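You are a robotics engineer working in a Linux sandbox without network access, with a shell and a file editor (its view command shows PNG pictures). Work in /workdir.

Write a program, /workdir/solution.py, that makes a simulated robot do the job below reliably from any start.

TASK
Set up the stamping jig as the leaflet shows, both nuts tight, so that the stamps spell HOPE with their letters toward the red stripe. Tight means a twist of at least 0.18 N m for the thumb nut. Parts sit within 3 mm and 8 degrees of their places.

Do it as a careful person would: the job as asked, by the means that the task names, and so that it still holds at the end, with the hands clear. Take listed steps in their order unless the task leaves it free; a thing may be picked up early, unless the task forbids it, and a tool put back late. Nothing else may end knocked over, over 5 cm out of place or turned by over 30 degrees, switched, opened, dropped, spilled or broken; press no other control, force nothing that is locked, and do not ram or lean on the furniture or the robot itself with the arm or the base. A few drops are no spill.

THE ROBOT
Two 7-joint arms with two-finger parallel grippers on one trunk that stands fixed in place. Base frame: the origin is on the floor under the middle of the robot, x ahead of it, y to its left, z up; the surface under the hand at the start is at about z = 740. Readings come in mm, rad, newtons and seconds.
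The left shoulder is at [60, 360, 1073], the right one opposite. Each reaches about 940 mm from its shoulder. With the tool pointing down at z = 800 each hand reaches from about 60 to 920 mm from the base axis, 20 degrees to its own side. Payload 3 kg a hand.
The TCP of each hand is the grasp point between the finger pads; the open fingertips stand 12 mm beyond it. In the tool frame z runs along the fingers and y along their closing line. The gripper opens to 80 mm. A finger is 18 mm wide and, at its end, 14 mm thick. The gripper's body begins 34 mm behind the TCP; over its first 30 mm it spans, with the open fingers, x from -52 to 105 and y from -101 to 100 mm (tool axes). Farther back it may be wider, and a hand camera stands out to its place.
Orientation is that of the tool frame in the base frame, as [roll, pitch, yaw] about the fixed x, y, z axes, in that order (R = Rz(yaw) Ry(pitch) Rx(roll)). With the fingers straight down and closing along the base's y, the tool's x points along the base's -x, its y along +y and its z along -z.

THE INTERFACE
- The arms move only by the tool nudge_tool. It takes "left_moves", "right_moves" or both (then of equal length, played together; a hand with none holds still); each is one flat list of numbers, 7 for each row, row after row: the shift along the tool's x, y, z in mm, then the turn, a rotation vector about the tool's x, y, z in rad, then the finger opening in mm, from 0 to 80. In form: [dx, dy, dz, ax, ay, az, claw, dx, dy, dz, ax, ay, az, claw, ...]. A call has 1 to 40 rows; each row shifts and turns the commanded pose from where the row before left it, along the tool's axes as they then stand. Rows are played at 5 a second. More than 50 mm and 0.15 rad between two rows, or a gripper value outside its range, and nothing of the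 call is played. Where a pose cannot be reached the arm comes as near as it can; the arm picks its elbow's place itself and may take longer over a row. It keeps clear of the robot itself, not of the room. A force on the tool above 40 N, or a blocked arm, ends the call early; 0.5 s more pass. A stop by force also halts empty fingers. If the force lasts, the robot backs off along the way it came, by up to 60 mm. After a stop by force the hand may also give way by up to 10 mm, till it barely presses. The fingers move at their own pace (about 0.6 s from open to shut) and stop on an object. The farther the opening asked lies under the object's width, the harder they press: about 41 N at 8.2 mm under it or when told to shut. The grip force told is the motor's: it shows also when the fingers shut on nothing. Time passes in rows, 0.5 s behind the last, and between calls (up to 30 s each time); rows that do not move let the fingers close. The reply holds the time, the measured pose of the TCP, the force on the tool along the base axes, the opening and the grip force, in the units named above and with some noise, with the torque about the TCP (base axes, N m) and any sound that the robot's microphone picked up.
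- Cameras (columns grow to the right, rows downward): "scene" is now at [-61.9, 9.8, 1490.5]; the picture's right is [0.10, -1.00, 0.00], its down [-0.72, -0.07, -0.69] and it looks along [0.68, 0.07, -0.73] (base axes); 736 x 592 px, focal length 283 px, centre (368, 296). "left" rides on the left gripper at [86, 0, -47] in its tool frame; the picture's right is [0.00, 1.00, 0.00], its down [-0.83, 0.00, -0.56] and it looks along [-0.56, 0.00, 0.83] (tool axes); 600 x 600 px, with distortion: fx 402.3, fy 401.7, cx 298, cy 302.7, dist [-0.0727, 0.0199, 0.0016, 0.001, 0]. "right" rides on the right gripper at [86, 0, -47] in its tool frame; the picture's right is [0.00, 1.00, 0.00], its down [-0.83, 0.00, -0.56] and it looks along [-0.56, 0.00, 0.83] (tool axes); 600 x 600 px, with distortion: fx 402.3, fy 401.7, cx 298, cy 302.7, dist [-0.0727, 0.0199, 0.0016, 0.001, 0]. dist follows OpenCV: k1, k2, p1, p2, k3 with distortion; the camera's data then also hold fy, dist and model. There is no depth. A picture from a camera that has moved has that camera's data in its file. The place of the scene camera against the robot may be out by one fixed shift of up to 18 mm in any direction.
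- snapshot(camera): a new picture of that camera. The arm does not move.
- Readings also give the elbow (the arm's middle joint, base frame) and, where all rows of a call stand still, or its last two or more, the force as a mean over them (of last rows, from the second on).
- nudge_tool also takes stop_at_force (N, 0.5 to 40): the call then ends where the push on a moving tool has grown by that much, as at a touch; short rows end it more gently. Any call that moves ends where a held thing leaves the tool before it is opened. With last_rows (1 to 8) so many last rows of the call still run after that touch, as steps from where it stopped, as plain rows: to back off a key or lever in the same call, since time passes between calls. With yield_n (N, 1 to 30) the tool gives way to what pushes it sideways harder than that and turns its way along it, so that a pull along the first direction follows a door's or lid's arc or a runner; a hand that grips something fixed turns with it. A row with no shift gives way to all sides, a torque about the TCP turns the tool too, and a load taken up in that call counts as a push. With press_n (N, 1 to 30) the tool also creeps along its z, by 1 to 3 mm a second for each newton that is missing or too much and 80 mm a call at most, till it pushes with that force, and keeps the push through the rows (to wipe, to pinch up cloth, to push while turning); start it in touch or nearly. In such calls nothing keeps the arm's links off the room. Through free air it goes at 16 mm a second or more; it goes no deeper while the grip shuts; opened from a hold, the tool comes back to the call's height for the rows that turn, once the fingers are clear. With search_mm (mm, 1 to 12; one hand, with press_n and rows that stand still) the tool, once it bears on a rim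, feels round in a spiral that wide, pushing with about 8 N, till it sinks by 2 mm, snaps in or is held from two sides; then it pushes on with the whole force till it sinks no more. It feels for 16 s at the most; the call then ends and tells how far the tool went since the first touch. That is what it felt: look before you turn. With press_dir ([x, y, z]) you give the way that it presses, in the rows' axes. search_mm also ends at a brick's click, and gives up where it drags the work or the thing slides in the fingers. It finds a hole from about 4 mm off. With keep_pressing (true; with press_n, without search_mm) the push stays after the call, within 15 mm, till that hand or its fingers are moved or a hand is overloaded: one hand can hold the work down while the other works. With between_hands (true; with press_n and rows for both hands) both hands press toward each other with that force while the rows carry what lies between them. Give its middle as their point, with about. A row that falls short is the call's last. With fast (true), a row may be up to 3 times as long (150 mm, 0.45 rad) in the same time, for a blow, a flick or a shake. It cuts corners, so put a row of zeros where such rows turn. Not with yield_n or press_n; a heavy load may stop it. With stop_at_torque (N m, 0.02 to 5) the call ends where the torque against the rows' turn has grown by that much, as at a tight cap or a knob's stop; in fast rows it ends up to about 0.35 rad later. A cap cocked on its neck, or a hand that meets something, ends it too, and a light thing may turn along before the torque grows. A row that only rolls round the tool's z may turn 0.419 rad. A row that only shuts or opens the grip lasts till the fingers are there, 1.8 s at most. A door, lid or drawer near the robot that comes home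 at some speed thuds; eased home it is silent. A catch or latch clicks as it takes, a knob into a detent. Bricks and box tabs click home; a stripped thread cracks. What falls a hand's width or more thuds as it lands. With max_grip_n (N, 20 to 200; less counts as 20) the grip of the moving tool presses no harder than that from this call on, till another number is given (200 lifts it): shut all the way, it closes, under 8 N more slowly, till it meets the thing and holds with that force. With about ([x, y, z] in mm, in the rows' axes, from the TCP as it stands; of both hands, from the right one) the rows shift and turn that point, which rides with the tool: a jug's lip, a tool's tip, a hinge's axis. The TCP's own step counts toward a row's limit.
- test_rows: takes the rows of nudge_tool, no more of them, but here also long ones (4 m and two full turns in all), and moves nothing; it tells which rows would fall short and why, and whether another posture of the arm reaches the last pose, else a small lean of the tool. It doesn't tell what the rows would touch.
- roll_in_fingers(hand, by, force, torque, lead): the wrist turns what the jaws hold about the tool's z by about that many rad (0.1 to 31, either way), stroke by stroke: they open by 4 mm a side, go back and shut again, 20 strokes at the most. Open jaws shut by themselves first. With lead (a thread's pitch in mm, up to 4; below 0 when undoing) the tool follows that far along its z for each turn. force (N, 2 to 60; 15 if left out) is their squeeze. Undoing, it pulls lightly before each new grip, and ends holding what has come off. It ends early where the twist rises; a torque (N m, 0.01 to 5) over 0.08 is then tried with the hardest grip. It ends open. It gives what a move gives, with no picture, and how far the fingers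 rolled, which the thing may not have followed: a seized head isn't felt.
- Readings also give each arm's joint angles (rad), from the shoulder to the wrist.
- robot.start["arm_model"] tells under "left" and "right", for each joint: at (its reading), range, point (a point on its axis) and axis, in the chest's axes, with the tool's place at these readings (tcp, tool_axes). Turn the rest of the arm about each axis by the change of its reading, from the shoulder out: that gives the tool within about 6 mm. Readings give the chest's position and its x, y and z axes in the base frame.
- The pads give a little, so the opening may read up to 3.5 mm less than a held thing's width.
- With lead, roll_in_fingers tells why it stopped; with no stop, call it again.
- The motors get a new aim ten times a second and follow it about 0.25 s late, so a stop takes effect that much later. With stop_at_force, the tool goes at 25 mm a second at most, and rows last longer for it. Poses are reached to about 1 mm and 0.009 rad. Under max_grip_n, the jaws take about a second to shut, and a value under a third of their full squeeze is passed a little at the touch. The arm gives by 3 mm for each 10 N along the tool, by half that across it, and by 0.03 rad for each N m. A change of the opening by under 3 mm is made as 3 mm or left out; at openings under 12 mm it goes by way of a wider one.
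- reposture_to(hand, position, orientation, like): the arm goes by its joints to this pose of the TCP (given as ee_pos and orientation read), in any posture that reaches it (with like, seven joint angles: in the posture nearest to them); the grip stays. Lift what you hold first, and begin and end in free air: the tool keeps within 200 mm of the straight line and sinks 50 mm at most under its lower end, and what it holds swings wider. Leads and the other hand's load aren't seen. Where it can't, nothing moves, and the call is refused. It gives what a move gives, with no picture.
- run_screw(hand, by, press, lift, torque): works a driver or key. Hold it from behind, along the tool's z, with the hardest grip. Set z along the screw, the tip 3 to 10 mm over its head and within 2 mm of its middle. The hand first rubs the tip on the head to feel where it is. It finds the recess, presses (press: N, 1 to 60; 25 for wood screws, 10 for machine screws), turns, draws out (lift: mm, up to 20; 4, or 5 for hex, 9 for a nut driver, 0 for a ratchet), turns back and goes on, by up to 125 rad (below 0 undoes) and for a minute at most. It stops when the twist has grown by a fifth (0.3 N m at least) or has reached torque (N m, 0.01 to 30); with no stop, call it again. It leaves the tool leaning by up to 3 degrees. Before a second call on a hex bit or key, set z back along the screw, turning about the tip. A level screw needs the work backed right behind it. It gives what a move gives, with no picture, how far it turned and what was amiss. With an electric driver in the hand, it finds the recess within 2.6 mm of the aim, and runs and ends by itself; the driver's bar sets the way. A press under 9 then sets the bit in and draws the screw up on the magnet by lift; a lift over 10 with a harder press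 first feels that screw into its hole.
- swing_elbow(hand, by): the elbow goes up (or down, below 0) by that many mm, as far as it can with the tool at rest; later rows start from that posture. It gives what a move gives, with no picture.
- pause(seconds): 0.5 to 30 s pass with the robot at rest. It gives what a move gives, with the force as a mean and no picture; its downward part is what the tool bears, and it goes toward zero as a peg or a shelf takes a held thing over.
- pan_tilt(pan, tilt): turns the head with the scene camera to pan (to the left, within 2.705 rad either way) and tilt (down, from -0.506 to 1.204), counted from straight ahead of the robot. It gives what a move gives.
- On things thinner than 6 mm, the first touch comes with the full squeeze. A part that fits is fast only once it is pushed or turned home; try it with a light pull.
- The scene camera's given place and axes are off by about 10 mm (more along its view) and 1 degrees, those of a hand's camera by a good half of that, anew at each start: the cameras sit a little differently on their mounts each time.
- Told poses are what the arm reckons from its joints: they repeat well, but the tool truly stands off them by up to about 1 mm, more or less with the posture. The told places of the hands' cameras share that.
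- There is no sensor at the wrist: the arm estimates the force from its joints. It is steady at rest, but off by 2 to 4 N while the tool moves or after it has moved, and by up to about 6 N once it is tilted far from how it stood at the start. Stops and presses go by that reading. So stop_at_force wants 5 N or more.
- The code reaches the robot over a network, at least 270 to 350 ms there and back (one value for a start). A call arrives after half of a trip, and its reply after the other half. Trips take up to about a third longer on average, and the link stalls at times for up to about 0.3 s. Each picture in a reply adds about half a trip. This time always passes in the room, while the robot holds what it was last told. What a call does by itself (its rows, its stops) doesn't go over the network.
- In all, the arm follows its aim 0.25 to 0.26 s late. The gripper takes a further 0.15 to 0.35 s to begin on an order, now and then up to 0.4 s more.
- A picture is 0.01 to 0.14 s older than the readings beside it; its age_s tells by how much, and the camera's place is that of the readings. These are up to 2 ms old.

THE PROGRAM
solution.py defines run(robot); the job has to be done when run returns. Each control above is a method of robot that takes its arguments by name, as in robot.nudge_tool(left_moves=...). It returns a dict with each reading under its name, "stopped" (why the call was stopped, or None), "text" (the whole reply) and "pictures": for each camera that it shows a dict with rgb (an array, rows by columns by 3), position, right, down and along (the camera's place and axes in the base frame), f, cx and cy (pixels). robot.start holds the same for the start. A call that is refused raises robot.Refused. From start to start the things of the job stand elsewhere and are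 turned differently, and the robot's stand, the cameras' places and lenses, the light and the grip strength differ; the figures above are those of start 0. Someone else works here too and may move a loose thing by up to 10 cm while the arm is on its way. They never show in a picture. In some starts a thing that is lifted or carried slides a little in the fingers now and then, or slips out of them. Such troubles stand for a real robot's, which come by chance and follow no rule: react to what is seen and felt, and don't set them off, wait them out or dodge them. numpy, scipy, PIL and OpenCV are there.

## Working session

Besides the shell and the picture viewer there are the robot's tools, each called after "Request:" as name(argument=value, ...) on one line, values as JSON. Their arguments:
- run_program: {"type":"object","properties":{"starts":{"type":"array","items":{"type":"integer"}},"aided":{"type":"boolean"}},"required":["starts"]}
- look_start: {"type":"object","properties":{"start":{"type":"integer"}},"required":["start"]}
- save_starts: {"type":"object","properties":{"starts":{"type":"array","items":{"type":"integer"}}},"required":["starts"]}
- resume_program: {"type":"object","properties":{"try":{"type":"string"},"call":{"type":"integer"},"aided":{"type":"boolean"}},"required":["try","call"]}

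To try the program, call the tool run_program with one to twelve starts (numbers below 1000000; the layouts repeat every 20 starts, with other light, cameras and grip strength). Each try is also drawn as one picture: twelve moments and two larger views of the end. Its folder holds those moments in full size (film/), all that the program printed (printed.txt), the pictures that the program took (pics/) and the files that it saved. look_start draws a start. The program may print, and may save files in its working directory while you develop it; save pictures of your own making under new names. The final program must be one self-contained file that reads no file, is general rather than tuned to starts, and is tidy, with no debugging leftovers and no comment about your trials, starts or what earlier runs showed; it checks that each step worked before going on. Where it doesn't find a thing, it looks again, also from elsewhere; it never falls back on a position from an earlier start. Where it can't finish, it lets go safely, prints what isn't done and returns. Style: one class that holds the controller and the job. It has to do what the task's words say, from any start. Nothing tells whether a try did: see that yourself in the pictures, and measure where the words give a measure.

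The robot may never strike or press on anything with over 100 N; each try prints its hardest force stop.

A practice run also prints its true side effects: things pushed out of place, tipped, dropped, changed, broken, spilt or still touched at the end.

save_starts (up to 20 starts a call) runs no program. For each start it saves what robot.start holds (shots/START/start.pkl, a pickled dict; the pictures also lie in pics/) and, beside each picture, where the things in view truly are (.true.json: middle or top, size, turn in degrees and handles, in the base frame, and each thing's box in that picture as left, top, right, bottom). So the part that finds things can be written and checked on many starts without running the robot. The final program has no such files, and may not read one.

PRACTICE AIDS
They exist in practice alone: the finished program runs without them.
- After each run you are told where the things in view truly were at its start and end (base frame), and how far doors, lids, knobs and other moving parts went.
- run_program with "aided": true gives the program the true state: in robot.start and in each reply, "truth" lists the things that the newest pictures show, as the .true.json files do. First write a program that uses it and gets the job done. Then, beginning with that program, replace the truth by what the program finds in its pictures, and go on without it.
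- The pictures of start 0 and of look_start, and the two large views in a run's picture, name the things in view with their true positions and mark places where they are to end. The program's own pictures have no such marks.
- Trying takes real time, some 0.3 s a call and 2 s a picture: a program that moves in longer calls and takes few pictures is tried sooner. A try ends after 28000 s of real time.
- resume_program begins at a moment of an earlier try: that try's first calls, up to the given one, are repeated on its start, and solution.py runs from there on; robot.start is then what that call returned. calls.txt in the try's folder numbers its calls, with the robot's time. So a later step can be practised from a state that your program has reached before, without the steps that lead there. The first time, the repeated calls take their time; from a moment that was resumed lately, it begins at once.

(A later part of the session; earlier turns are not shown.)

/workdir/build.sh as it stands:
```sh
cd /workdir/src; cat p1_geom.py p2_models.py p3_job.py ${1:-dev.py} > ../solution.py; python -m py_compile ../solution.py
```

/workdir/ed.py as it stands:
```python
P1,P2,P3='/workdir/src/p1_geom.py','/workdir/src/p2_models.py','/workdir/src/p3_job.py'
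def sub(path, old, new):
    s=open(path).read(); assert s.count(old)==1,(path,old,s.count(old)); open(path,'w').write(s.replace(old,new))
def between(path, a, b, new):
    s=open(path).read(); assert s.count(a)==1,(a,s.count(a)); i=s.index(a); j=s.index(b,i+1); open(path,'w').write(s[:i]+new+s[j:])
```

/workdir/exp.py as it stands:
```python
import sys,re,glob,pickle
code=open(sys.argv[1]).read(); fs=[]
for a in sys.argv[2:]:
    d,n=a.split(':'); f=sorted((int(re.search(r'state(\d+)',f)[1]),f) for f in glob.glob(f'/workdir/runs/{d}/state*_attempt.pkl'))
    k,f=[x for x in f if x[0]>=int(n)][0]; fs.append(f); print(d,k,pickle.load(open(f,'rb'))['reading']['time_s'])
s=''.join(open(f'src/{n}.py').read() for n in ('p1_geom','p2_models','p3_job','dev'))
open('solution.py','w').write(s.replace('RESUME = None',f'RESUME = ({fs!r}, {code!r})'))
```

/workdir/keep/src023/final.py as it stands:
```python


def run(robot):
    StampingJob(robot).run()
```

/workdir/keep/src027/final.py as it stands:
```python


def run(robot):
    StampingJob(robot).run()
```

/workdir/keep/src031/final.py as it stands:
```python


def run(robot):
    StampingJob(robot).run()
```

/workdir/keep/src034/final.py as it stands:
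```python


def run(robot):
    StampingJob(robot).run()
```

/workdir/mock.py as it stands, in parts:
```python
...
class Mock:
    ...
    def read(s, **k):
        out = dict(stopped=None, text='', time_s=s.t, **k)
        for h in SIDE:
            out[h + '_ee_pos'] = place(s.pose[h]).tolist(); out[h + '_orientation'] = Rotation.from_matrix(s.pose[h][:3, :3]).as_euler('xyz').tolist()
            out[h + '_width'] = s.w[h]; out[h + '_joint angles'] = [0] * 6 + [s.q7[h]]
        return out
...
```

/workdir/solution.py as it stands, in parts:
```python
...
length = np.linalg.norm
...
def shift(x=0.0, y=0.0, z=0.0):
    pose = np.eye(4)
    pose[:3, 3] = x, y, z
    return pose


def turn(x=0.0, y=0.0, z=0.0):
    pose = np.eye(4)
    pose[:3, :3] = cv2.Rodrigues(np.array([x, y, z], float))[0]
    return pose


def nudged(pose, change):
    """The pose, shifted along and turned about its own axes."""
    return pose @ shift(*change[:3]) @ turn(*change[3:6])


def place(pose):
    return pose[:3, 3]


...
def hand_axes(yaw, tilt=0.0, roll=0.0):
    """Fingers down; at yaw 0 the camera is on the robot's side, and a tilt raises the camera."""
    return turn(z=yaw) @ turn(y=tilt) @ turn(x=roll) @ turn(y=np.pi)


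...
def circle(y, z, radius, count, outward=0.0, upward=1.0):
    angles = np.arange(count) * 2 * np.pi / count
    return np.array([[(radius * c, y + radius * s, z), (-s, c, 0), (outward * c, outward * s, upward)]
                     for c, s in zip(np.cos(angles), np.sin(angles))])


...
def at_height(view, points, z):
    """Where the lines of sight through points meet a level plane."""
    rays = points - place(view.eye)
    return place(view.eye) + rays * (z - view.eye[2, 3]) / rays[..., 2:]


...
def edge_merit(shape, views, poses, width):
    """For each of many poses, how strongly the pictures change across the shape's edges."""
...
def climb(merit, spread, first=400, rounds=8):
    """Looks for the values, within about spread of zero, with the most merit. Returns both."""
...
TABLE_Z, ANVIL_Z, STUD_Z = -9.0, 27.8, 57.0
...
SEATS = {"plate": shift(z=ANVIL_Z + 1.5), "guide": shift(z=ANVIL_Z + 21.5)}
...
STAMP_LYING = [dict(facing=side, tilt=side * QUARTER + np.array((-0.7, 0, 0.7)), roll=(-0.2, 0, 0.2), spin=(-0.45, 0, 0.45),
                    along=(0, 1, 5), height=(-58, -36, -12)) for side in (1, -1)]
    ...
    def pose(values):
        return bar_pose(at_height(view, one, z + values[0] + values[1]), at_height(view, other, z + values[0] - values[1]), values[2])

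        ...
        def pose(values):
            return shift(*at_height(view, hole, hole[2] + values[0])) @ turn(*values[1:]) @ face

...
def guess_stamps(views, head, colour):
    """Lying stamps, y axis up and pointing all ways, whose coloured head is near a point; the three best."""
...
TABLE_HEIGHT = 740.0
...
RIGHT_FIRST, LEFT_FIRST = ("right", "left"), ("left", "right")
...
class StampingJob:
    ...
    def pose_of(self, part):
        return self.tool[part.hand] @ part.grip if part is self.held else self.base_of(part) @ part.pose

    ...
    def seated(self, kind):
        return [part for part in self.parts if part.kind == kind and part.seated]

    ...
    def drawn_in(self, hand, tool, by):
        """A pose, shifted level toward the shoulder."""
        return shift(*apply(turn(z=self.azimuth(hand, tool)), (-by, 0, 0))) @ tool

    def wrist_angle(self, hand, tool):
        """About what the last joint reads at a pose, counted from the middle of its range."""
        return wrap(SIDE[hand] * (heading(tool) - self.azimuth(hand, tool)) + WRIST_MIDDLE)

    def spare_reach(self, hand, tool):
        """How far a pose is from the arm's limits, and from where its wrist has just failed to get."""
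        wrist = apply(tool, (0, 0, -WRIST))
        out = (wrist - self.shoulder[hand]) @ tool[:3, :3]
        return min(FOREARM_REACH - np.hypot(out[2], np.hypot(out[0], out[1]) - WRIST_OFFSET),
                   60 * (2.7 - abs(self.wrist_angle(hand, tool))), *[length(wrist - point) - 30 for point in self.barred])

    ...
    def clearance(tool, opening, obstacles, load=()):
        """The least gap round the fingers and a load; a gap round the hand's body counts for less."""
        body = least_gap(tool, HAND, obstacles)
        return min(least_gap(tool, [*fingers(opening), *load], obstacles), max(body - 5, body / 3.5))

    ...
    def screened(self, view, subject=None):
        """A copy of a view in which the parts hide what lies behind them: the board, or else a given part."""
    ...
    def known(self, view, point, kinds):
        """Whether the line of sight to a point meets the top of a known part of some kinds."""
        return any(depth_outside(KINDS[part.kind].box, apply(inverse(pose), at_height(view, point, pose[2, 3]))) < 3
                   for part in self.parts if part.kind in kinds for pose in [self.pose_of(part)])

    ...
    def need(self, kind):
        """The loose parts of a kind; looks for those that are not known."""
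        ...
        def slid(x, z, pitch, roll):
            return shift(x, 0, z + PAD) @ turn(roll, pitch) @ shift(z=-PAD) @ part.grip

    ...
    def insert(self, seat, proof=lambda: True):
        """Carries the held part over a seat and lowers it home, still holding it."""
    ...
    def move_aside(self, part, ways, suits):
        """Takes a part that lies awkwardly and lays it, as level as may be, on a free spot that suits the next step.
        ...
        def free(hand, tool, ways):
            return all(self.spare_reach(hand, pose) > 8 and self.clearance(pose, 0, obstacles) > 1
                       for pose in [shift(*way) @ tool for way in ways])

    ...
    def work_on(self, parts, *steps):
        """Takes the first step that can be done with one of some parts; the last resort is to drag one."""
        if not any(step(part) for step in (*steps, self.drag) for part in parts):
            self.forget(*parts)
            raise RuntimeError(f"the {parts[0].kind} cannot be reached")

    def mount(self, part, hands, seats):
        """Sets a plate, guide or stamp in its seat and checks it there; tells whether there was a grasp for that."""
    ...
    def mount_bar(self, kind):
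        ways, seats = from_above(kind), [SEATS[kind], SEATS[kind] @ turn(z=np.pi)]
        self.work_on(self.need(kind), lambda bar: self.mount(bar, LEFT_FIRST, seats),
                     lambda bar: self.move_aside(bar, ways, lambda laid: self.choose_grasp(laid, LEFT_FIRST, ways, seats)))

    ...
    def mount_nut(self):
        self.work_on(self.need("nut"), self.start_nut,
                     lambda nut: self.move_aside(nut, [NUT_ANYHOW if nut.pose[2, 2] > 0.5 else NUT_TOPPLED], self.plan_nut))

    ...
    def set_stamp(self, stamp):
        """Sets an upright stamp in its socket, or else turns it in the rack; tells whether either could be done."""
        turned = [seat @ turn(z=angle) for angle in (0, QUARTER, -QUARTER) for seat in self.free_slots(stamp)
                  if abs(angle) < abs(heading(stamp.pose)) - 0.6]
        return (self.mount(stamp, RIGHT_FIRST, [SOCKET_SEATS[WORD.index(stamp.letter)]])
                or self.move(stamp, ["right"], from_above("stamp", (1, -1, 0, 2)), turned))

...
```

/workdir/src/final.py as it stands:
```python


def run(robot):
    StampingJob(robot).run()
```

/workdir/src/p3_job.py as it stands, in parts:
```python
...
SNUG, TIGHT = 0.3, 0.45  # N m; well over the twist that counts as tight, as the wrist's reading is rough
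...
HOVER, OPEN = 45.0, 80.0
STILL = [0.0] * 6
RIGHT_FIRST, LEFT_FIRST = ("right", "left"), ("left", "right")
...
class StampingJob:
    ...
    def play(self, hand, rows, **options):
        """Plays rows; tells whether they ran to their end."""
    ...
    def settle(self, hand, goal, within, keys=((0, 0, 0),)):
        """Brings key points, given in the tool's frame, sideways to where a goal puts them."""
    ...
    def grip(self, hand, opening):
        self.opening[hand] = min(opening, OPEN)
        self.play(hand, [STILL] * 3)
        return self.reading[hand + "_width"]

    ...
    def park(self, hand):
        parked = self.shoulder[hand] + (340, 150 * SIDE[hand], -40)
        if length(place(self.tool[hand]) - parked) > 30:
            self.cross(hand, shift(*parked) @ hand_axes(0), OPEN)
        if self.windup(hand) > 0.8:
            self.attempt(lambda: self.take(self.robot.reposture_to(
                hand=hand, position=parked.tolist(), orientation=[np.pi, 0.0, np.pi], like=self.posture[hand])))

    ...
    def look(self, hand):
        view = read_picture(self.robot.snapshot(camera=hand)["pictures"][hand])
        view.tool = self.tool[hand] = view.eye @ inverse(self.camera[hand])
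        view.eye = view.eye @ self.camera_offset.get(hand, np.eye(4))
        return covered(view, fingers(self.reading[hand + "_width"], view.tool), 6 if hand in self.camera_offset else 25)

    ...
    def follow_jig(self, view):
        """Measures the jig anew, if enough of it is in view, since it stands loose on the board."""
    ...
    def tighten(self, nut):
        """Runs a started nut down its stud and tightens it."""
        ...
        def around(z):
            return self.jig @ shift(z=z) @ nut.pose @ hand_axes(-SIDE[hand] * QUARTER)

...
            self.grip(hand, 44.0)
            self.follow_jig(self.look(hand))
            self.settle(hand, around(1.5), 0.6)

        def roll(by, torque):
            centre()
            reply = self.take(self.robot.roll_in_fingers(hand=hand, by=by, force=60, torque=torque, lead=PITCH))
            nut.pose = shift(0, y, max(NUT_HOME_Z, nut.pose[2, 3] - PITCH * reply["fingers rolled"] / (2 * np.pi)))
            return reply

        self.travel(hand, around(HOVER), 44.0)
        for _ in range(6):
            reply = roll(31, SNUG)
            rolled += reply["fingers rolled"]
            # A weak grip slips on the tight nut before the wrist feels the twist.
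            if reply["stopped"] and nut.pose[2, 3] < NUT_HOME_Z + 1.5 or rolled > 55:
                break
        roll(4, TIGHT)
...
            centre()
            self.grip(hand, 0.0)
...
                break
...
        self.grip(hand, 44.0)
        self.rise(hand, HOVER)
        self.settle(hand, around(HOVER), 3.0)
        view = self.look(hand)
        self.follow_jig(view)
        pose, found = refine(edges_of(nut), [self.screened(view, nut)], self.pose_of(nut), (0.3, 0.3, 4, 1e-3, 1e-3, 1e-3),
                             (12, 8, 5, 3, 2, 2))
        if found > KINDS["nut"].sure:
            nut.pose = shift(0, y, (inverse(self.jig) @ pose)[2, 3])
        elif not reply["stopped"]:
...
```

Request:
resume_program(try="034_start111", call=232, aided=true)

```text
start 111: the program ran to its end; ended at 1622 s after 228 calls; force stops 0; side effects: none; picture: runs/044_start111/film.png
truly, at the start (base frame, mm): brass name plate middle [712.0, 290.0, 760.0], turned -90.0 degrees; stamp guide middle [782.0, 290.0, 759.0], turned -90.0 degrees; blue letter stamp middle [802.0, -105.0, 785.0], turned -90.0 degrees; yellow letter stamp middle [802.0, -25.0, 785.0], turned -90.0 degrees; green letter stamp middle [802.0, -145.0, 785.0], turned -90.0 degrees; orange letter stamp middle [802.0, -65.0, 785.0], turned -90.0 degrees; thumb nut middle [738.0, -179.0, 756.0], turned 70.0 degrees; thumb nut middle [706.0, -36.0, 756.0], turned 124.0 degrees; stamping jig middle [737.0, 100.0, 777.0], turned -90.0 degrees; brown job board middle [767.0, 100.0, 755.0], turned -90.0 degrees; teal mailer left inner wall middle [532.0, -536.0, 741.0], turned to -0.0 degrees (shut 90.0, open 0.0); pendant box middle [622.0, -510.0, 749.0], turned -86.0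 degrees; teal mailer left wall top middle [532.0, -565.0, 741.0], turned to -0.0 degrees (shut 90.0, open 0.0); teal mailer left front ear middle [455.0, -603.0, 741.0], turned to -0.0 degrees (shut 90.0, open 0.0); teal mailer left outer wall middle [532.0, -595.0, 741.0], turned to -0.0 degrees (shut 90.0, open 0.0); wax tin middle [712.0, -510.0, 748.0], turned -90.0 degrees
truly, at the end (base frame, mm): brass name plate middle [728.0, 101.0, 778.0], turned -86.0 degrees; stamp guide middle [728.0, 102.0, 788.0], turned -86.0 degrees; blue letter stamp middle [801.0, -105.0, 785.0], turned -90.0 degrees; yellow letter stamp middle [802.0, -25.0, 785.0], turned -90.0 degrees; green letter stamp middle [801.0, -145.0, 785.0], turned -90.0 degrees; orange letter stamp middle [801.0, -65.0, 785.0], turned -90.0 degrees; thumb nut middle [724.0, 162.0, 805.0], turned 69.0 degrees; thumb nut middle [732.0, 42.0, 805.0], turned 177.0 degrees; stamping jig middle [728.0, 102.0, 777.0], turned -86.0 degrees; brown job board middle [767.0, 100.0, 755.0], turned -90.0 degrees; stamping jig leaflet middle [1039.0, 137.0, 873.0], turned -84.0 degrees; teal mailer left front ear middle [455.0, -603.0, 741.0], turned to -0.0 degrees (shut 90.0, open 0.0); teal mailer left inner wall middle [532.0, -536.0, 741.0], turned to -0.0 degrees (shut 90.0, open 0.0); teal mailer left wall top middle [532.0, -565.0, 741.0], turned to -0.0 degrees (shut 90.0, open 0.0); teal mailer left outer wall middle [532.0, -595.0, 741.0], turned to -0.0 degrees (shut 90.0, open 0.0); teal mailer front wall middle [454.0, -710.0, 741.0], turned to 0.0 degrees (shut 90.0, open 0.0)
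truly, parts that move: teal mailer left inner wall turns from 90 (shut) to 0 (open) degrees: -0 at the start, -0 to -0 on the way, -0 at the end; teal mailer left wall top turns from 90 (shut) to 0 (open) degrees: -0 at the start, -0 to -0 on the way, -0 at the end; teal mailer left front ear turns from 90 (shut) to 0 (open) degrees: -0 at the start, -0 to -0 on the way, -0 at the end; teal mailer left outer wall turns from 90 (shut) to 0 (open) degrees: -0 at the start, -0 to -0 on the way, -0 at the end; teal mailer front wall turns from 90 (shut) to 0 (open) degrees: 0 at the start, 0 to 0 on the way, 0 at the end
```

```bash
cd /workdir && grep '^M' runs/044_start111/log.txt | cut -c1-420
```

```text
M left at 150.0
M 1.5 0.012 80 grip 18.8 [(10.0, 1.9), (9.0, 1.8), (6.0, 1.2)]
M 1.5 0.006 160 grip 18.9 [(10.0, 1.7), (7.0, 2.0), (4.0, 1.2)]
M 1.5 0.003 240 grip 19.4 [(10.0, 1.8), (5.0, 1.1), (3.0, 2.0)]
M 0 0.006 160 grip 19.2 [(10.0, 0.8), (7.0, 0.3), (4.0, -0.1)]
M 3.5 0.006 160 grip 18.5 [(11.0, 3.9), (8.0, 3.4), (5.0, 3.9)]
```

```bash
cd /workdir && export OMP_NUM_THREADS=1 OPENBLAS_NUM_THREADS=1 && python - <<'EOF'
from ed import *
s=open(P3).read()
if 'FIRM_GRIP' not in s:
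    sub(P3, '''        def roll(by, torque):
            self.grip(hand, 44.0)
            self.follow_jig(self.look(hand))
            self.settle(hand, around(1.5), 0.6)
''', '''        def centre():
            self.grip(hand, 44.0)
            self.follow_jig(self.look(hand))
            self.settle(hand, around(1.5), 0.6)

        def roll(by, torque):
            centre()
''')
    sub(P3, '''        roll(4, TIGHT)
        self.grip(hand, 44.0)
''', '''        roll(4, TIGHT)
        # Where the grip is weak, slow strokes take the nut further than the quick ones.
        for _ in range(SLOW_STROKES):
            centre()
            self.grip(hand, 0.0)
            if self.reading[hand + "_finger_force"] > FIRM_GRIP:
                break
            self.play(hand, [[0, 0, 0, 0, 0, 0.006]] * 160)
        self.grip(hand, 44.0)
''')
    sub(P3, '''HOVER, OPEN = 45.0, 80.0
''', '''FIRM_GRIP, SLOW_STROKES = 30.0, 3
HOVER, OPEN = 45.0, 80.0
''')
EOF
grep -n "FIRM_GRIP" src/p3_job.py; sh build.sh final.py; awk 'length>120' solution.py | wc -l; awk 'length>130' solution.py | wc -l; python -m pyflakes solution.py 2>&1 | head; python -m black --version 2>&1 | head -1; ls -d runs/034_start1{17,20}/state*_attempt.pkl
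```

```text
8:FIRM_GRIP, SLOW_STROKES = 30.0, 3
801:            if self.reading[hand + "_finger_force"] > FIRM_GRIP:
41
4
python3.13: No module named pyflakes
python3.13: No module named black
runs/034_start117/state0_attempt.pkl
runs/034_start117/state115_attempt.pkl
runs/034_start117/state141_attempt.pkl
runs/034_start117/state155_attempt.pkl
runs/034_start117/state157_attempt.pkl
runs/034_start117/state160_attempt.pkl
runs/034_start117/state167_attempt.pkl
runs/034_start117/state182_attempt.pkl
runs/034_start117/state186_attempt.pkl
runs/034_start117/state193_attempt.pkl
runs/034_start117/state19_attempt.pkl
runs/034_start117/state225_attempt.pkl
runs/034_start117/state261_attempt.pkl
runs/034_start117/state278_attempt.pkl
runs/034_start117/state297_attempt.pkl
runs/034_start117/state321_attempt.pkl
runs/034_start117/state329_attempt.pkl
runs/034_start117/state332_attempt.pkl
runs/034_start117/state340_attempt.pkl
runs/034_start117/state364_attempt.pkl
runs/034_start117/state367_attempt.pkl
runs/034_start117/state38_attempt.pkl
runs/034_start117/state42_attempt.pkl
runs/034_start117/state65_attempt.pkl
runs/034_start117/state90_attempt.pkl
runs/034_start120/state0_attempt.pkl
runs/034_start120/state115_attempt.pkl
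runs/034_start120/state134_attempt.pkl
runs/034_start120/state152_attempt.pkl
runs/034_start120/state180_attempt.pkl
runs/034_start120/state198_attempt.pkl
runs/034_start120/state19_attempt.pkl
runs/034_start120/state219_attempt.pkl
runs/034_start120/state236_attempt.pkl
runs/034_start120/state261_attempt.pkl
runs/034_start120/state264_attempt.pkl
runs/034_start120/state38_attempt.pkl
runs/034_start120/state42_attempt.pkl
runs/034_start120/state67_attempt.pkl
runs/034_start120/state93_attempt.pkl
```

```bash
cd /workdir && for s in 117 120; do grep -n "> tighten" runs/034_start$s/log.txt | cut -c1-150; done; awk 'length>120 {print FILENAME":"FNR": "$0}' src/p1_geom.py src/p2_models.py src/p3_job.py
```

```text
237: > tighten(nut<[  0. -60.  69.] yaw-0.0 lean0.0>) #115
450: > tighten(nut<[ 0. 60. 69.] yaw-0.0 lean0.0>) #225
233: > tighten(nut<[  0. -60.  69.] yaw-0.0 lean0.0>) #115
314: > tighten(nut<[ 0. 60. 69.] yaw-0.0 lean0.0>) #152
src/p2_models.py:16: JIG_PATCHES = [([(-35, 35), (-85, 85)], 19, (12, 14), (15, 15, 15)), ([(-36, -26), (-80, 80)], 20, (20, 7), (160, 30, 20)),
src/p2_models.py:56:                       circle(0, -0.5, 12.85, 32, 0.9, -0.4), circle(0, -14, 8, 24, 0.5, -0.85), circle(0, -14, 3.38, 20, 0, -1)])
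src/p2_models.py:95: STAMP_LYING = [dict(facing=side, tilt=side * QUARTER + np.array((-0.7, 0, 0.7)), roll=(-0.2, 0, 0.2), spin=(-0.45, 0, 0.45),
src/p2_models.py:103:     return SimpleNamespace(kind=kind, pose=pose, found=found, letter=letter, seated=False, tight=False, hand=None, grip=None)
src/p2_models.py:155:     return [(points[i, j].copy(), np.median(colours[tuple(((ring + (i, j)) % bright.shape).T)], axis=0)) for i, j in spots]
src/p2_models.py:160:     return shift(*(one + other) / 2) @ turn(z=np.arctan2(-along[0], along[1])) @ turn(x=np.arcsin(along[2])) @ turn(y=roll)
src/p2_models.py:168:         return bar_pose(at_height(view, one, z + values[0] + values[1]), at_height(view, other, z + values[0] - values[1]), values[2])
src/p2_models.py:172:         return pose(climb(lambda trials: edge_merit(edges, views, [pose(t) for t in trials], 2), (10, 15, 0.4), 150, 4)[0])
src/p2_models.py:208:         return sum(sample(match, project(view, spot + trials[:, None] + rings @ view.eye[:3, :3].T)) @ np.repeat((1, -1), 24)
src/p2_models.py:231:         match = [sample(image, project(view, points)) @ np.tile((1, 1, -1, -1), 2) / 4 for view, image in zip(views, matches)]
src/p2_models.py:235:     found = {yaw: climb(lambda trials: merit(trials, yaw), (7, 7, 9, 0.45, 0.8), 500, 6) for yaw in np.arange(8) * np.pi / 4}
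src/p2_models.py:263:     """From pictures of the bare jig: how the camera sits off its told place, the board's pose, the share of edges found."""
src/p2_models.py:270:         return nudged(shift(*rough[3:]), values), board @ shift(*values[6:9] + (*rough[:2], 0)) @ turn(z=rough[2] + values[9])
src/p3_job.py:55:         return sorted((part for part in self.parts if part.kind == kind and not part.seated), key=lambda part: -part.found)
src/p3_job.py:112:                    60 * (2.7 - abs(self.wrist_angle(hand, tool))), *[length(wrist - point) - 30 for point in self.barred])
src/p3_job.py:184:             over = [shift(z=max(ends[0][2, 3], goal[2, 3]) + up - end[2, 3]) @ self.drawn_in(hand, end, back) for end in ends]
src/p3_job.py:258:         """Copies of views without the leaflet, which has pictures of all the things, and without some kinds of parts."""
src/p3_job.py:260:         return [covered(view, sheet + [self.solid_of(part) for part in self.parts if part.kind in kinds], 3) for view in views]
src/p3_job.py:276:             self.board = self.jig = guess_painted(view, BOARD_PAINT, shift(650, 0, TABLE_HEIGHT - TABLE_Z), (280, 380, 0.7), 7000)
src/p3_job.py:352:                 if 105 < length(one - other) < 170 and not self.known(view, one, kinds) and not self.known(view, other, kinds):
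src/p3_job.py:359:             self.note(kinds[-1], showing(views, place(self.jig)), [self.jig @ SEATS[kinds[-1]]], (2, 2, 1, 0.01, 0.01, 0.02))
src/p3_job.py:364:         kinds, fitting = ["nut"] + ["plate", "guide"] * (not self.seated("guide")), ((2, 2, 3, 0.2, 0.2, 1e-3), (3, 2, 2))
src/p3_job.py:441:             stamp = self.note("stamp", views, guess_stamps(views, head, self.colours[letter]), (2, 2, 2, 0.04, 0.04, 0.15))
src/p3_job.py:481:         view = SimpleNamespace(**{**vars(view), "open": view.frame}) if part.kind == "nut" else self.screened(view, part)
src/p3_job.py:493:         searches = [(reach, pitch, 0.01) for pitch in (0.001, 0.3) for reach in (5, 15)] + [(4, 0.3, 0.55)] * (part.kind == "nut")
src/p3_job.py:496:                 moved, _ = climb(lambda trials: edge_merit(edges, [view], [view.tool @ slid(*trial) for trial in trials], 3),
src/p3_job.py:498:                 choices.append(fitted(slid(*moved), (3, 0.6, 3, roll / 4, pitch / 6, 0.003), (10, 6, 4, 3, 2), 0.09 + pitch / 4))
src/p3_job.py:533:             best = plan(climb(lambda tried: np.array([plan(t).merit for t in tried]), np.ones(len(ranges)), trials, rounds)[0])
src/p3_job.py:653:             if (self.spare_reach(hand, tool) > 12 and self.clearance(shift(z=1.5) @ tool, plan.width + 12, obstacles) > 1
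src/p3_job.py:672:             return min(5, max(self.clearance(shift(*way) @ over, 45, obstacles) for over in overs)) - length(way) / 20 - 5 * tried
src/p3_job.py:680:         tools = [shift(*off * (half.max() - 13) * along + side * across) @ top @ hand_axes(yaw, tilt) @ shift(9 * np.sign(tilt), 0, -12)
src/p3_job.py:681:                  for off, side, tilt, yaw in product((0, 0.5, -0.5), (0, 3.5, -3.5), (0, 0.1, -0.1, 0.3, -0.3, 0.6), angles)]
src/p3_job.py:682:         touches = [(hand, tool) for tool, hand in product(tools, RIGHT_FIRST) if free(hand, tool, [(0, 0, 0), (0, 0, HOVER)])]
src/p3_job.py:683:         for way in sorted((apply(turn(z=angle), (far, 0, 0)) for angle in angles for far in (25, 45, 70)), key=ease, reverse=True):
src/p3_job.py:739:                      lambda bar: self.move_aside(bar, ways, lambda laid: self.choose_grasp(laid, LEFT_FIRST, ways, seats)))
src/p3_job.py:743:         others = [place(self.pose_of(part)) for part in self.parts if part.kind == "nut" and part is not nut and part is not self.held]
src/p3_job.py:755:                      lambda nut: self.move_aside(nut, [NUT_ANYHOW if nut.pose[2, 2] > 0.5 else NUT_TOPPLED], self.plan_nut))
src/p3_job.py:809:         pose, found = refine(edges_of(nut), [self.screened(view, nut)], self.pose_of(nut), (0.3, 0.3, 4, 1e-3, 1e-3, 1e-3),
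src/p3_job.py:826:         self.work_on(stamps, lambda stamp: self.set_stamp(stamp) if lean(stamp.pose) < 0.5 else self.stand_stamp_up(stamp))
src/p3_job.py:840:         """Stands a fallen stamp in the rack, or else lays it where that is easier; tells whether either could be done."""
src/p3_job.py:843:             return self.move_aside(stamp, STAMP_LYING, lambda laid: self.choose_grasp(laid, ["right"], [STAMP_ASLANT], seats[:1]))
```

```bash
cd /workdir && export OMP_NUM_THREADS=1 OPENBLAS_NUM_THREADS=1 && cp solution.py /tmp/before.py && mkdir -p keep/src044 && cp src/*.py keep/src044/ && python - <<'EOF'
from ed import *
def brk(path, left, right, indent):
    sub(path, left + " " + right, left + "\n" + " " * indent + right)
def opn(path, left, right, indent):
    sub(path, left + right, left + "\n" + " " * indent + right)
brk(P2, "(15, 15, 15)),", "([(-36, -26)", 15)
sub(P2, """circle(0, -14, 8, 24, 0.5, -0.85), circle(0, -14, 3.38""", """circle(0, -14, 8, 24, 0.5, -0.85),
                      circle(0, -14, 3.38""")
sub(P2, """roll=(-0.2, 0, 0.2), spin=(-0.45, 0, 0.45),
                    along=(0, 1, 5),""", """roll=(-0.2, 0, 0.2),
                    spin=(-0.45, 0, 0.45), along=(0, 1, 5),""")
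brk(P2, "letter=letter,", "seated=False", 27)
brk(P2, "bright.shape).T)], axis=0))", "for i, j in spots]", 12)
sub(P2, "return shift(*(one + other) / 2) @ turn(z=np.arctan2(-along[0], along[1])) @ turn(x=np.arcsin(along[2])) @ turn(y=roll)",
    "return (shift(*(one + other) / 2) @ turn(z=np.arctan2(-along[0], along[1]))\n            @ turn(x=np.arcsin(along[2])) @ turn(y=roll))")
brk(P2, "z + values[0] + values[1]),", "at_height(view, other", 24)
brk(P2, "[pose(t) for t in trials], 2),", "(10, 15, 0.4)", 26)
sub(P2, """view.eye[:3, :3].T)) @ np.repeat((1, -1), 24)
                   for view""", """view.eye[:3, :3].T))
                   @ np.repeat((1, -1), 24) for view""")
brk(P2, "np.tile((1, 1, -1, -1), 2) / 4", "for view, image", 17)
brk(P2, "0.45, 0.8), 500, 6)", "for yaw in", 13)
sub(P2, '''"""From pictures of the bare jig: how the camera sits off its told place, the board's pose, the share of edges found."""''',
    '''"""From pictures of the bare jig: the camera's offset on its mount, the board's pose, the share of edges found."""''')
sub(P2, "return nudged(shift(*rough[3:]), values), board @ shift(*values[6:9] + (*rough[:2], 0)) @ turn(z=rough[2] + values[9])",
    "return (nudged(shift(*rough[3:]), values),\n                board @ shift(*values[6:9] + (*rough[:2], 0)) @ turn(z=rough[2] + values[9]))")
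brk(P3, "and not part.seated),", "key=lambda part: -part.found", 22)
brk(P3, "abs(self.wrist_angle(hand, tool))),", "*[length", 19)
brk(P3, "self.drawn_in(hand, end, back)", "for end in ends]", 20)
sub(P3, "Copies of views without the leaflet, which has pictures of all the things, and without some kinds of parts.", "Copies of views without the leaflet, which has pictures of all the things, and without some parts.")
brk(P3, "if part.kind in kinds], 3)", "for view in views]", 16)
brk(P3, "shift(650, 0, TABLE_HEIGHT - TABLE_Z),", "(280, 380, 0.7)", 50)
sub(P3, "if 105 < length(one - other) < 170 and not self.known(view, one, kinds) and not self.known(view, other, kinds):",
    "if (105 < length(one - other) < 170\n                        and not self.known(view, one, kinds) and not self.known(view, other, kinds)):")
brk(P3, "[self.jig @ SEATS[kinds[-1]]],", "(2, 2, 1,", 22)
brk(P3, "guess_stamps(views, head, self.colours[letter]),", "(2, 2, 2,", 30)
sub(P3, '''view = SimpleNamespace(**{**vars(view), "open": view.frame}) if part.kind == "nut" else self.screened(view, part)''',
    '''view = (SimpleNamespace(**{**vars(view), "open": view.frame}) if part.kind == "nut"\n                else self.screened(view, part))''')
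sub(P3, '''searches = [(reach, pitch, 0.01) for pitch in (0.001, 0.3) for reach in (5, 15)] + [(4, 0.3, 0.55)] * (part.kind == "nut")''',
    '''searches = ([(reach, pitch, 0.01) for pitch in (0.001, 0.3) for reach in (5, 15)]\n                    + [(4, 0.3, 0.55)] * (part.kind == "nut"))''')
sub(P3, """moved, _ = climb(lambda trials: edge_merit(edges, [view], [view.tool @ slid(*trial) for trial in trials], 3),
                                 (reach,""", """moved, _ = climb(
                    lambda trials: edge_merit(edges, [view], [view.tool @ slid(*trial) for trial in trials], 3),
                    (reach,""")
brk(P3, "pitch / 6, 0.003),", "(10, 6, 4, 3, 2), 0.09", 38)
brk(P3, "for t in tried]),", "np.ones(len(ranges))", 30)
brk(P3, "self.spare_reach(hand, tool) > 12", "and self.clearance(shift(z=1.5)", 20)
sub(P3, "return min(5, max(self.clearance(shift(*way) @ over, 45, obstacles) for over in overs)) - length(way) / 20 - 5 * tried",
    "return (min(5, max(self.clearance(shift(*way) @ over, 45, obstacles) for over in overs))\n                    - length(way) / 20 - 5 * tried)")
brk(P3, "side * across) @ top", "@ hand_axes(yaw, tilt)", 17)
brk(P3, "in product((0, 0.5, -0.5), (0, 3.5, -3.5),", "(0, 0.1, -0.1", 52)
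brk(P3, "in product(tools, RIGHT_FIRST)", "if free(", 19)
brk(P3, "for far in (25, 45, 70)),", "key=ease", 26)
sub(P3, """self.work_on(self.need(kind), lambda bar: self.mount(bar, LEFT_FIRST, seats),
                     lambda bar: self.move_aside(""", """self.work_on(
            self.need(kind), lambda bar: self.mount(bar, LEFT_FIRST, seats),
            lambda bar: self.move_aside(""")
brk(P3, "others = [place(self.pose_of(part)) for part in self.parts", 'if part.kind == "nut"', 18)
sub(P3, """self.work_on(self.need("nut"), self.start_nut,
                     lambda nut: self.move_aside(""", """self.work_on(
            self.need("nut"), self.start_nut,
            lambda nut: self.move_aside(""")
sub(P3, """self.pose_of(nut), (0.3, 0.3, 4, 1e-3, 1e-3, 1e-3),
                             (12, 8,""", """self.pose_of(nut),
                             (0.3, 0.3, 4, 1e-3, 1e-3, 1e-3), (12, 8,""")
brk(P3, "self.work_on(stamps,", "lambda stamp: self.set_stamp", 21)
sub(P3, "Stands a fallen stamp in the rack, or else lays it where that is easier; tells whether either could be done.", "Stands a fallen stamp in the rack, or else lays it where that is easier; tells whether either was done.")
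sub(P3, "Sets an upright stamp in its socket, or else turns it in the rack; tells whether either could be done.", "Sets an upright stamp in its socket, or else turns it in the rack; tells whether either was done.")
brk(P3, "self.move_aside(stamp, STAMP_LYING,", "lambda laid:", 35)
EOF
sh build.sh final.py; python - <<'EOF'
import ast
def norm(p):
    t=ast.parse(open(p).read())
    for n in ast.walk(t):
        if isinstance(n,(ast.FunctionDef,ast.ClassDef,ast.Module)) and ast.get_docstring(n): n.body=n.body[1:]
    return ast.dump(t)
print('same tree:', norm('/tmp/before.py')==norm('/workdir/solution.py'))
EOF
python - <<'EOF'
import sys; sys.path.insert(0,'/workdir')
from ed import *
sub(P3, '''        kinds, fitting = ["nut"] + ["plate", "guide"] * (not self.seated("guide")), ((2, 2, 3, 0.2, 0.2, 1e-3), (3, 2, 2))
''', '''        kinds = ["nut"] + ["plate", "guide"] * (not self.seated("guide"))
        fitting = (2, 2, 3, 0.2, 0.2, 1e-3), (3, 2, 2)
''')
EOF
sh build.sh final.py; awk 'length>120' solution.py; wc -l solution.py; python - <<'EOF'
import ast,re,collections
src=open('/workdir/solution.py').read(); t=ast.parse(src)
names=collections.Counter(re.findall(r'[A-Za-z_]\w*',src))
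defs=set()
for n in ast.walk(t):
    if isinstance(n,(ast.FunctionDef,ast.ClassDef)): defs.add(n.name)
    if isinstance(n,ast.Name) and isinstance(n.ctx,ast.Store): defs.add(n.id)
    if isinstance(n,ast.alias): defs.add(n.asname or n.name)
    if isinstance(n,ast.Attribute) and isinstance(n.ctx,ast.Store): defs.add(n.attr)
print('used once:',[d for d in defs if names[d]<2])
print([l.strip() for l in src.split('\n') if 'print(' in l or 'open(' in l or 'truth' in l])
EOF
```

```text
same tree: True
1581 solution.py
used once: ['__init__']
['print(why)', 'print("Not done: " + ", ".join(names) if names else f"The jig is set up and spells {WORD}.")']
```

```bash
cd /workdir && export OMP_NUM_THREADS=1 OPENBLAS_NUM_THREADS=1 && cat > e11.txt <<'EOF'
nut = job.seated("nut")[-1]; job.tighten(nut); job.park(nut.hand); print("tight:", nut.tight)
EOF
python exp.py e11.txt 034_start117:225 034_start120:152
```

```text
034_start117 225 759.3
034_start120 152 466.1
```

Request:
resume_program(try="034_start117", call=225, aided=true)

```text
start 117: the program ran to its end; ended at 1184 s after 60 calls; force stops 0; side effects: none; picture: runs/045_start117/film.png
truly, at the start (base frame, mm): brass name plate middle [562.0, 140.0, 760.0], turned -90.0 degrees; stamp guide middle [632.0, 140.0, 759.0], turned -90.0 degrees; blue letter stamp middle [652.0, -255.0, 785.0], turned -90.0 degrees; yellow letter stamp middle [652.0, -175.0, 785.0], turned -90.0 degrees; green letter stamp middle [652.0, -295.0, 785.0], turned -90.0 degrees; orange letter stamp middle [652.0, -215.0, 785.0], turned -90.0 degrees; thumb nut middle [619.0, -251.0, 756.0], turned 6.0 degrees; thumb nut middle [546.0, -326.0, 756.0], turned 55.0 degrees; stamping jig middle [587.0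, -50.0, 777.0], turned -90.0 degrees; brown job board middle [617.0, -50.0, 755.0], turned -90.0 degrees; pendant box middle [472.0, -660.0, 749.0], turned -86.0 degrees; wax tin middle [562.0, -660.0, 748.0], turned -90.0 degrees; stamping jig leaflet middle [902.0, -22.0, 873.0], turned -86.0 degrees; teal mailer left inner wall middle [382.0, -686.0, 741.0], turned to -0.0 degrees (shut 90.0, open 0.0)
truly, at the end (base frame, mm): brass name plate middle [587.0, -51.0, 778.0], turned -90.0 degrees; stamp guide middle [587.0, -51.0, 788.0], turned -90.0 degrees; blue letter stamp middle [652.0, -255.0, 785.0], turned -90.0 degrees; yellow letter stamp middle [652.0, -175.0, 785.0], turned -90.0 degrees; green letter stamp middle [652.0, -295.0, 785.0], turned -90.0 degrees; orange letter stamp middle [652.0, -215.0, 785.0], turned -90.0 degrees; thumb nut middle [587.0, 9.0, 805.0], turned -80.0 degrees; thumb nut middle [586.0, -111.0, 805.0], turned 42.0 degrees; pendant box middle [472.0, -660.0, 749.0], turned -86.0 degrees; teal mailer left inner wall middle [382.0, -686.0, 741.0], turned to -0.0 degrees (shut 90.0, open 0.0); teal mailer left wall top middle [382.0, -715.0, 741.0], turned to -0.0 degrees (shut 90.0, open 0.0); wax tin middle [562.0, -660.0, 748.0], turned -90.0 degrees; teal mailer left outer wall middle [382.0, -745.0, 741.0], turned to -0.0 degrees (shut 90.0, open 0.0); teal mailer left back ear middle [459.0, -753.0, 741.0], turned to 0.0 degrees (shut 90.0, open 0.0); teal mailer left front ear middle [305.0, -753.0, 741.0], turned to -0.0 degrees (shut 90.0, open 0.0); teal mailer left lid wing middle [537.0, -764.0, 741.0], turned to 0.0 degrees (shut 90.0, open 0.0)
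truly, parts that move: teal mailer left inner wall turns from 90 (shut) to 0 (open) degrees: -0 at the start, -0 to -0 on the way, -0 at the end; teal mailer left wall top turns from 90 (shut) to 0 (open) degrees: -0 at the start, -0 to -0 on the way, -0 at the end; teal mailer left outer wall turns from 90 (shut) to 0 (open) degrees: -0 at the start, -0 to -0 on the way, -0 at the end; teal mailer left back ear turns from 90 (shut) to 0 (open) degrees: 0 at the start, 0 to 0 on the way, 0 at the end; teal mailer left front ear turns from 90 (shut) to 0 (open) degrees: -0 at the start, -0 to -0 on the way, -0 at the end; teal mailer left lid wing turns from 90 (shut) to 0 (open) degrees: 0 at the start, 0 to 0 on the way, 0 at the end
tight: True
```

```bash
cd /workdir && sh build.sh final.py && r=$(ls -d runs/045*) && grep -n "roll_\|rows40\|tighten\|!" $r/log.txt | cut -c1-250; grep "< tighten" runs/034_start117/log.txt | cut -c1-200
```

```text
3:> tighten(nut<[ 0. 60. 69.] yaw-0.0 lean0.0>) #227
13:        #234 t843.2 roll_ r rows0 {'hand': 'right', 'by': 31, 'force': 60, 'torque': 0.3, 'lead': 1.0} p[586.6, 9.7, 817.0] F[0.4, -2.0, 0.6] T[0.13, 0.04, -0.06] w39.4/0.1 q [ 0.8  0.7 -0.2  1.8  0.2  0.7  2. ] e1274  {'fingers rolled': 18.85, 's
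20:        #238 t920.3 roll_ r rows0 {'hand': 'right', 'by': 31, 'force': 60, 'torque': 0.3, 'lead': 1.0} p[586.4, 9.9, 813.9] F[-0.1, -1.4, 0.1] T[0.04, -0.01, -0.01] w40.0/0.1 q [ 0.9  0.7 -0.3  1.8  0.2  0.7  2. ] e1272  {'fingers rolled': 18.85, 
29:        #244 t994.2 roll_ r rows0 {'hand': 'right', 'by': 31, 'force': 60, 'torque': 0.3, 'lead': 1.0} p[587.0, 9.4, 813.3] F[-0.3, -0.7, 0.9] T[0.04, 0.06, -0.2] w38.8/0.0 q [ 0.8  0.7 -0.2  1.8  0.3  0.7  2. ] e1272  {'fingers rolled': 15.708, '
36:        #248 t1018.2 roll_ r rows0 {'hand': 'right', 'by': 31, 'force': 60, 'torque': 0.3, 'lead': 1.0} p[587.3, 10.4, 813.2] F[-0.9, -0.3, 0.1] T[0.11, -0.09, -0.01] w38.9/0.1 q [ 0.3  0.7  0.3  1.8 -0.3  0.7 -0.8] e1269 the twist at the wrist ro
44:        #253 t1044.0 roll_ r rows0 {'hand': 'right', 'by': 4, 'force': 60, 'torque': 0.45, 'lead': 1.0} p[587.0, 9.6, 813.9] F[-0.3, 0.4, 1.4] T[0.07, 0.06, -0.04] w39.4/0.0 q [ 0.5  0.7  0.2  1.8 -0.2  0.7 -0. ] e1273  {'fingers rolled': 3.997, '
52:        #258 t1059.1 nudge r rows40  p[587.1, 10.2, 813.6] F[-0.4, 0.2, -0.5] T[-0.04, -0.02, 0.1] w25.3/19.9 q [ 0.3  0.7  0.3  1.8 -0.3  0.7 -0.5] e1271   
53:        #259 t1067.9 nudge r rows40  p[587.0, 9.7, 813.5] F[0.8, -0.5, 0.0] T[0.09, 0.06, 0.1] w24.8/19.8 q [ 0.4  0.7  0.2  1.8 -0.2  0.7 -0.3] e1272   
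54:        #260 t1076.7 nudge r rows40  p[587.1, 9.8, 813.5] F[0.0, -1.8, 1.0] T[0.17, 0.11, 0.1] w25.3/19.7 q [ 0.4  0.7  0.2  1.8 -0.2  0.7 -0.1] e1273   
55:        #261 t1085.5 nudge r rows40  p[587.1, 9.7, 813.4] F[-1.1, -1.1, 0.9] T[0.06, -0.14, -0.17] w25.2/19.8 q [ 0.5  0.7  0.1  1.8 -0.1  0.6  0.1] e1274   
63:        #266 t1100.8 nudge r rows40  p[587.3, 10.4, 813.6] F[1.3, -1.3, 0.6] T[0.16, 0.07, 0.11] w25.3/20.4 q [ 0.3  0.7  0.3  1.8 -0.3  0.7 -0.5] e1270   
64:        #267 t1109.5 nudge r rows40  p[587.4, 10.2, 813.5] F[0.7, -0.1, 0.6] T[0.12, 0.3, -0.1] w24.8/20.5 q [ 0.4  0.7  0.2  1.8 -0.2  0.7 -0.3] e1272   
65:        #268 t1118.4 nudge r rows40  p[587.6, 10.2, 813.5] F[1.8, -0.9, 1.3] T[-0.01, 0.15, 0.02] w25.2/20.3 q [ 0.4  0.7  0.2  1.8 -0.2  0.7 -0.1] e1273   
66:        #269 t1127.2 nudge r rows40  p[588.1, 10.4, 813.6] F[-0.5, -0.3, 0.5] T[-0.03, -0.06, -0.03] w25.2/19.7 q [ 0.5  0.7  0.1  1.8 -0.1  0.7  0.1] e1273   
76:        #276 t1144.9 nudge r rows40  p[587.3, 10.0, 814.3] F[1.3, -0.7, -0.3] T[-0.03, 0.01, 0.07] w25.3/20.4 q [ 0.3  0.7  0.3  1.8 -0.3  0.7 -0.5] e1271   
77:        #277 t1153.7 nudge r rows40  p[587.4, 9.9, 814.3] F[0.0, -0.8, -0.8] T[0.02, 0.01, -0.01] w25.2/20.3 q [ 0.4  0.7  0.2  1.8 -0.2  0.7 -0.3] e1272   
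78:        #278 t1162.5 nudge r rows40  p[587.2, 9.7, 814.2] F[-1.1, 0.5, 0.9] T[-0.13, -0.13, 0.03] w25.2/19.9 q [ 0.4  0.7  0.2  1.8 -0.2  0.7 -0.1] e1273   
79:        #279 t1171.3 nudge r rows40  p[587.3, 9.7, 814.2] F[0.4, 0.2, -0.3] T[-0.13, -0.08, -0.21] w25.3/20.5 q [ 0.5  0.7  0.1  1.8 -0.1  0.7  0.1] e1274   
87:< tighten  0.85 nut<[ 0.  60.  63.3] yaw-0.0 lean0.0> ERR[0.5 0.8 0.6] tilt0 yaw-80.0 cpu1.5
 < tighten  0.76 nut<[  0.  -60.   63.3] yaw-0.0 lean0.0> ERR[0.9 0.5 0.4] tilt0 yaw42.0 cpu0.8
 < tighten  0.85 nut<[ 0.  60.  63.3] yaw-0.0 lean0.0> ERR[0.1 0.8 0.5] tilt0 yaw-75.0 cpu0.9
```

```bash
cd /workdir && tail -5 solution.py && grep -c "pickle\|truth" solution.py; mkdir -p keep/src046 && cp src/*.py keep/src046/ && cp solution.py keep/solution046.py
```

```text
        print("Not done: " + ", ".join(names) if names else f"The jig is set up and spells {WORD}.")


def run(robot):
    StampingJob(robot).run()
0
```

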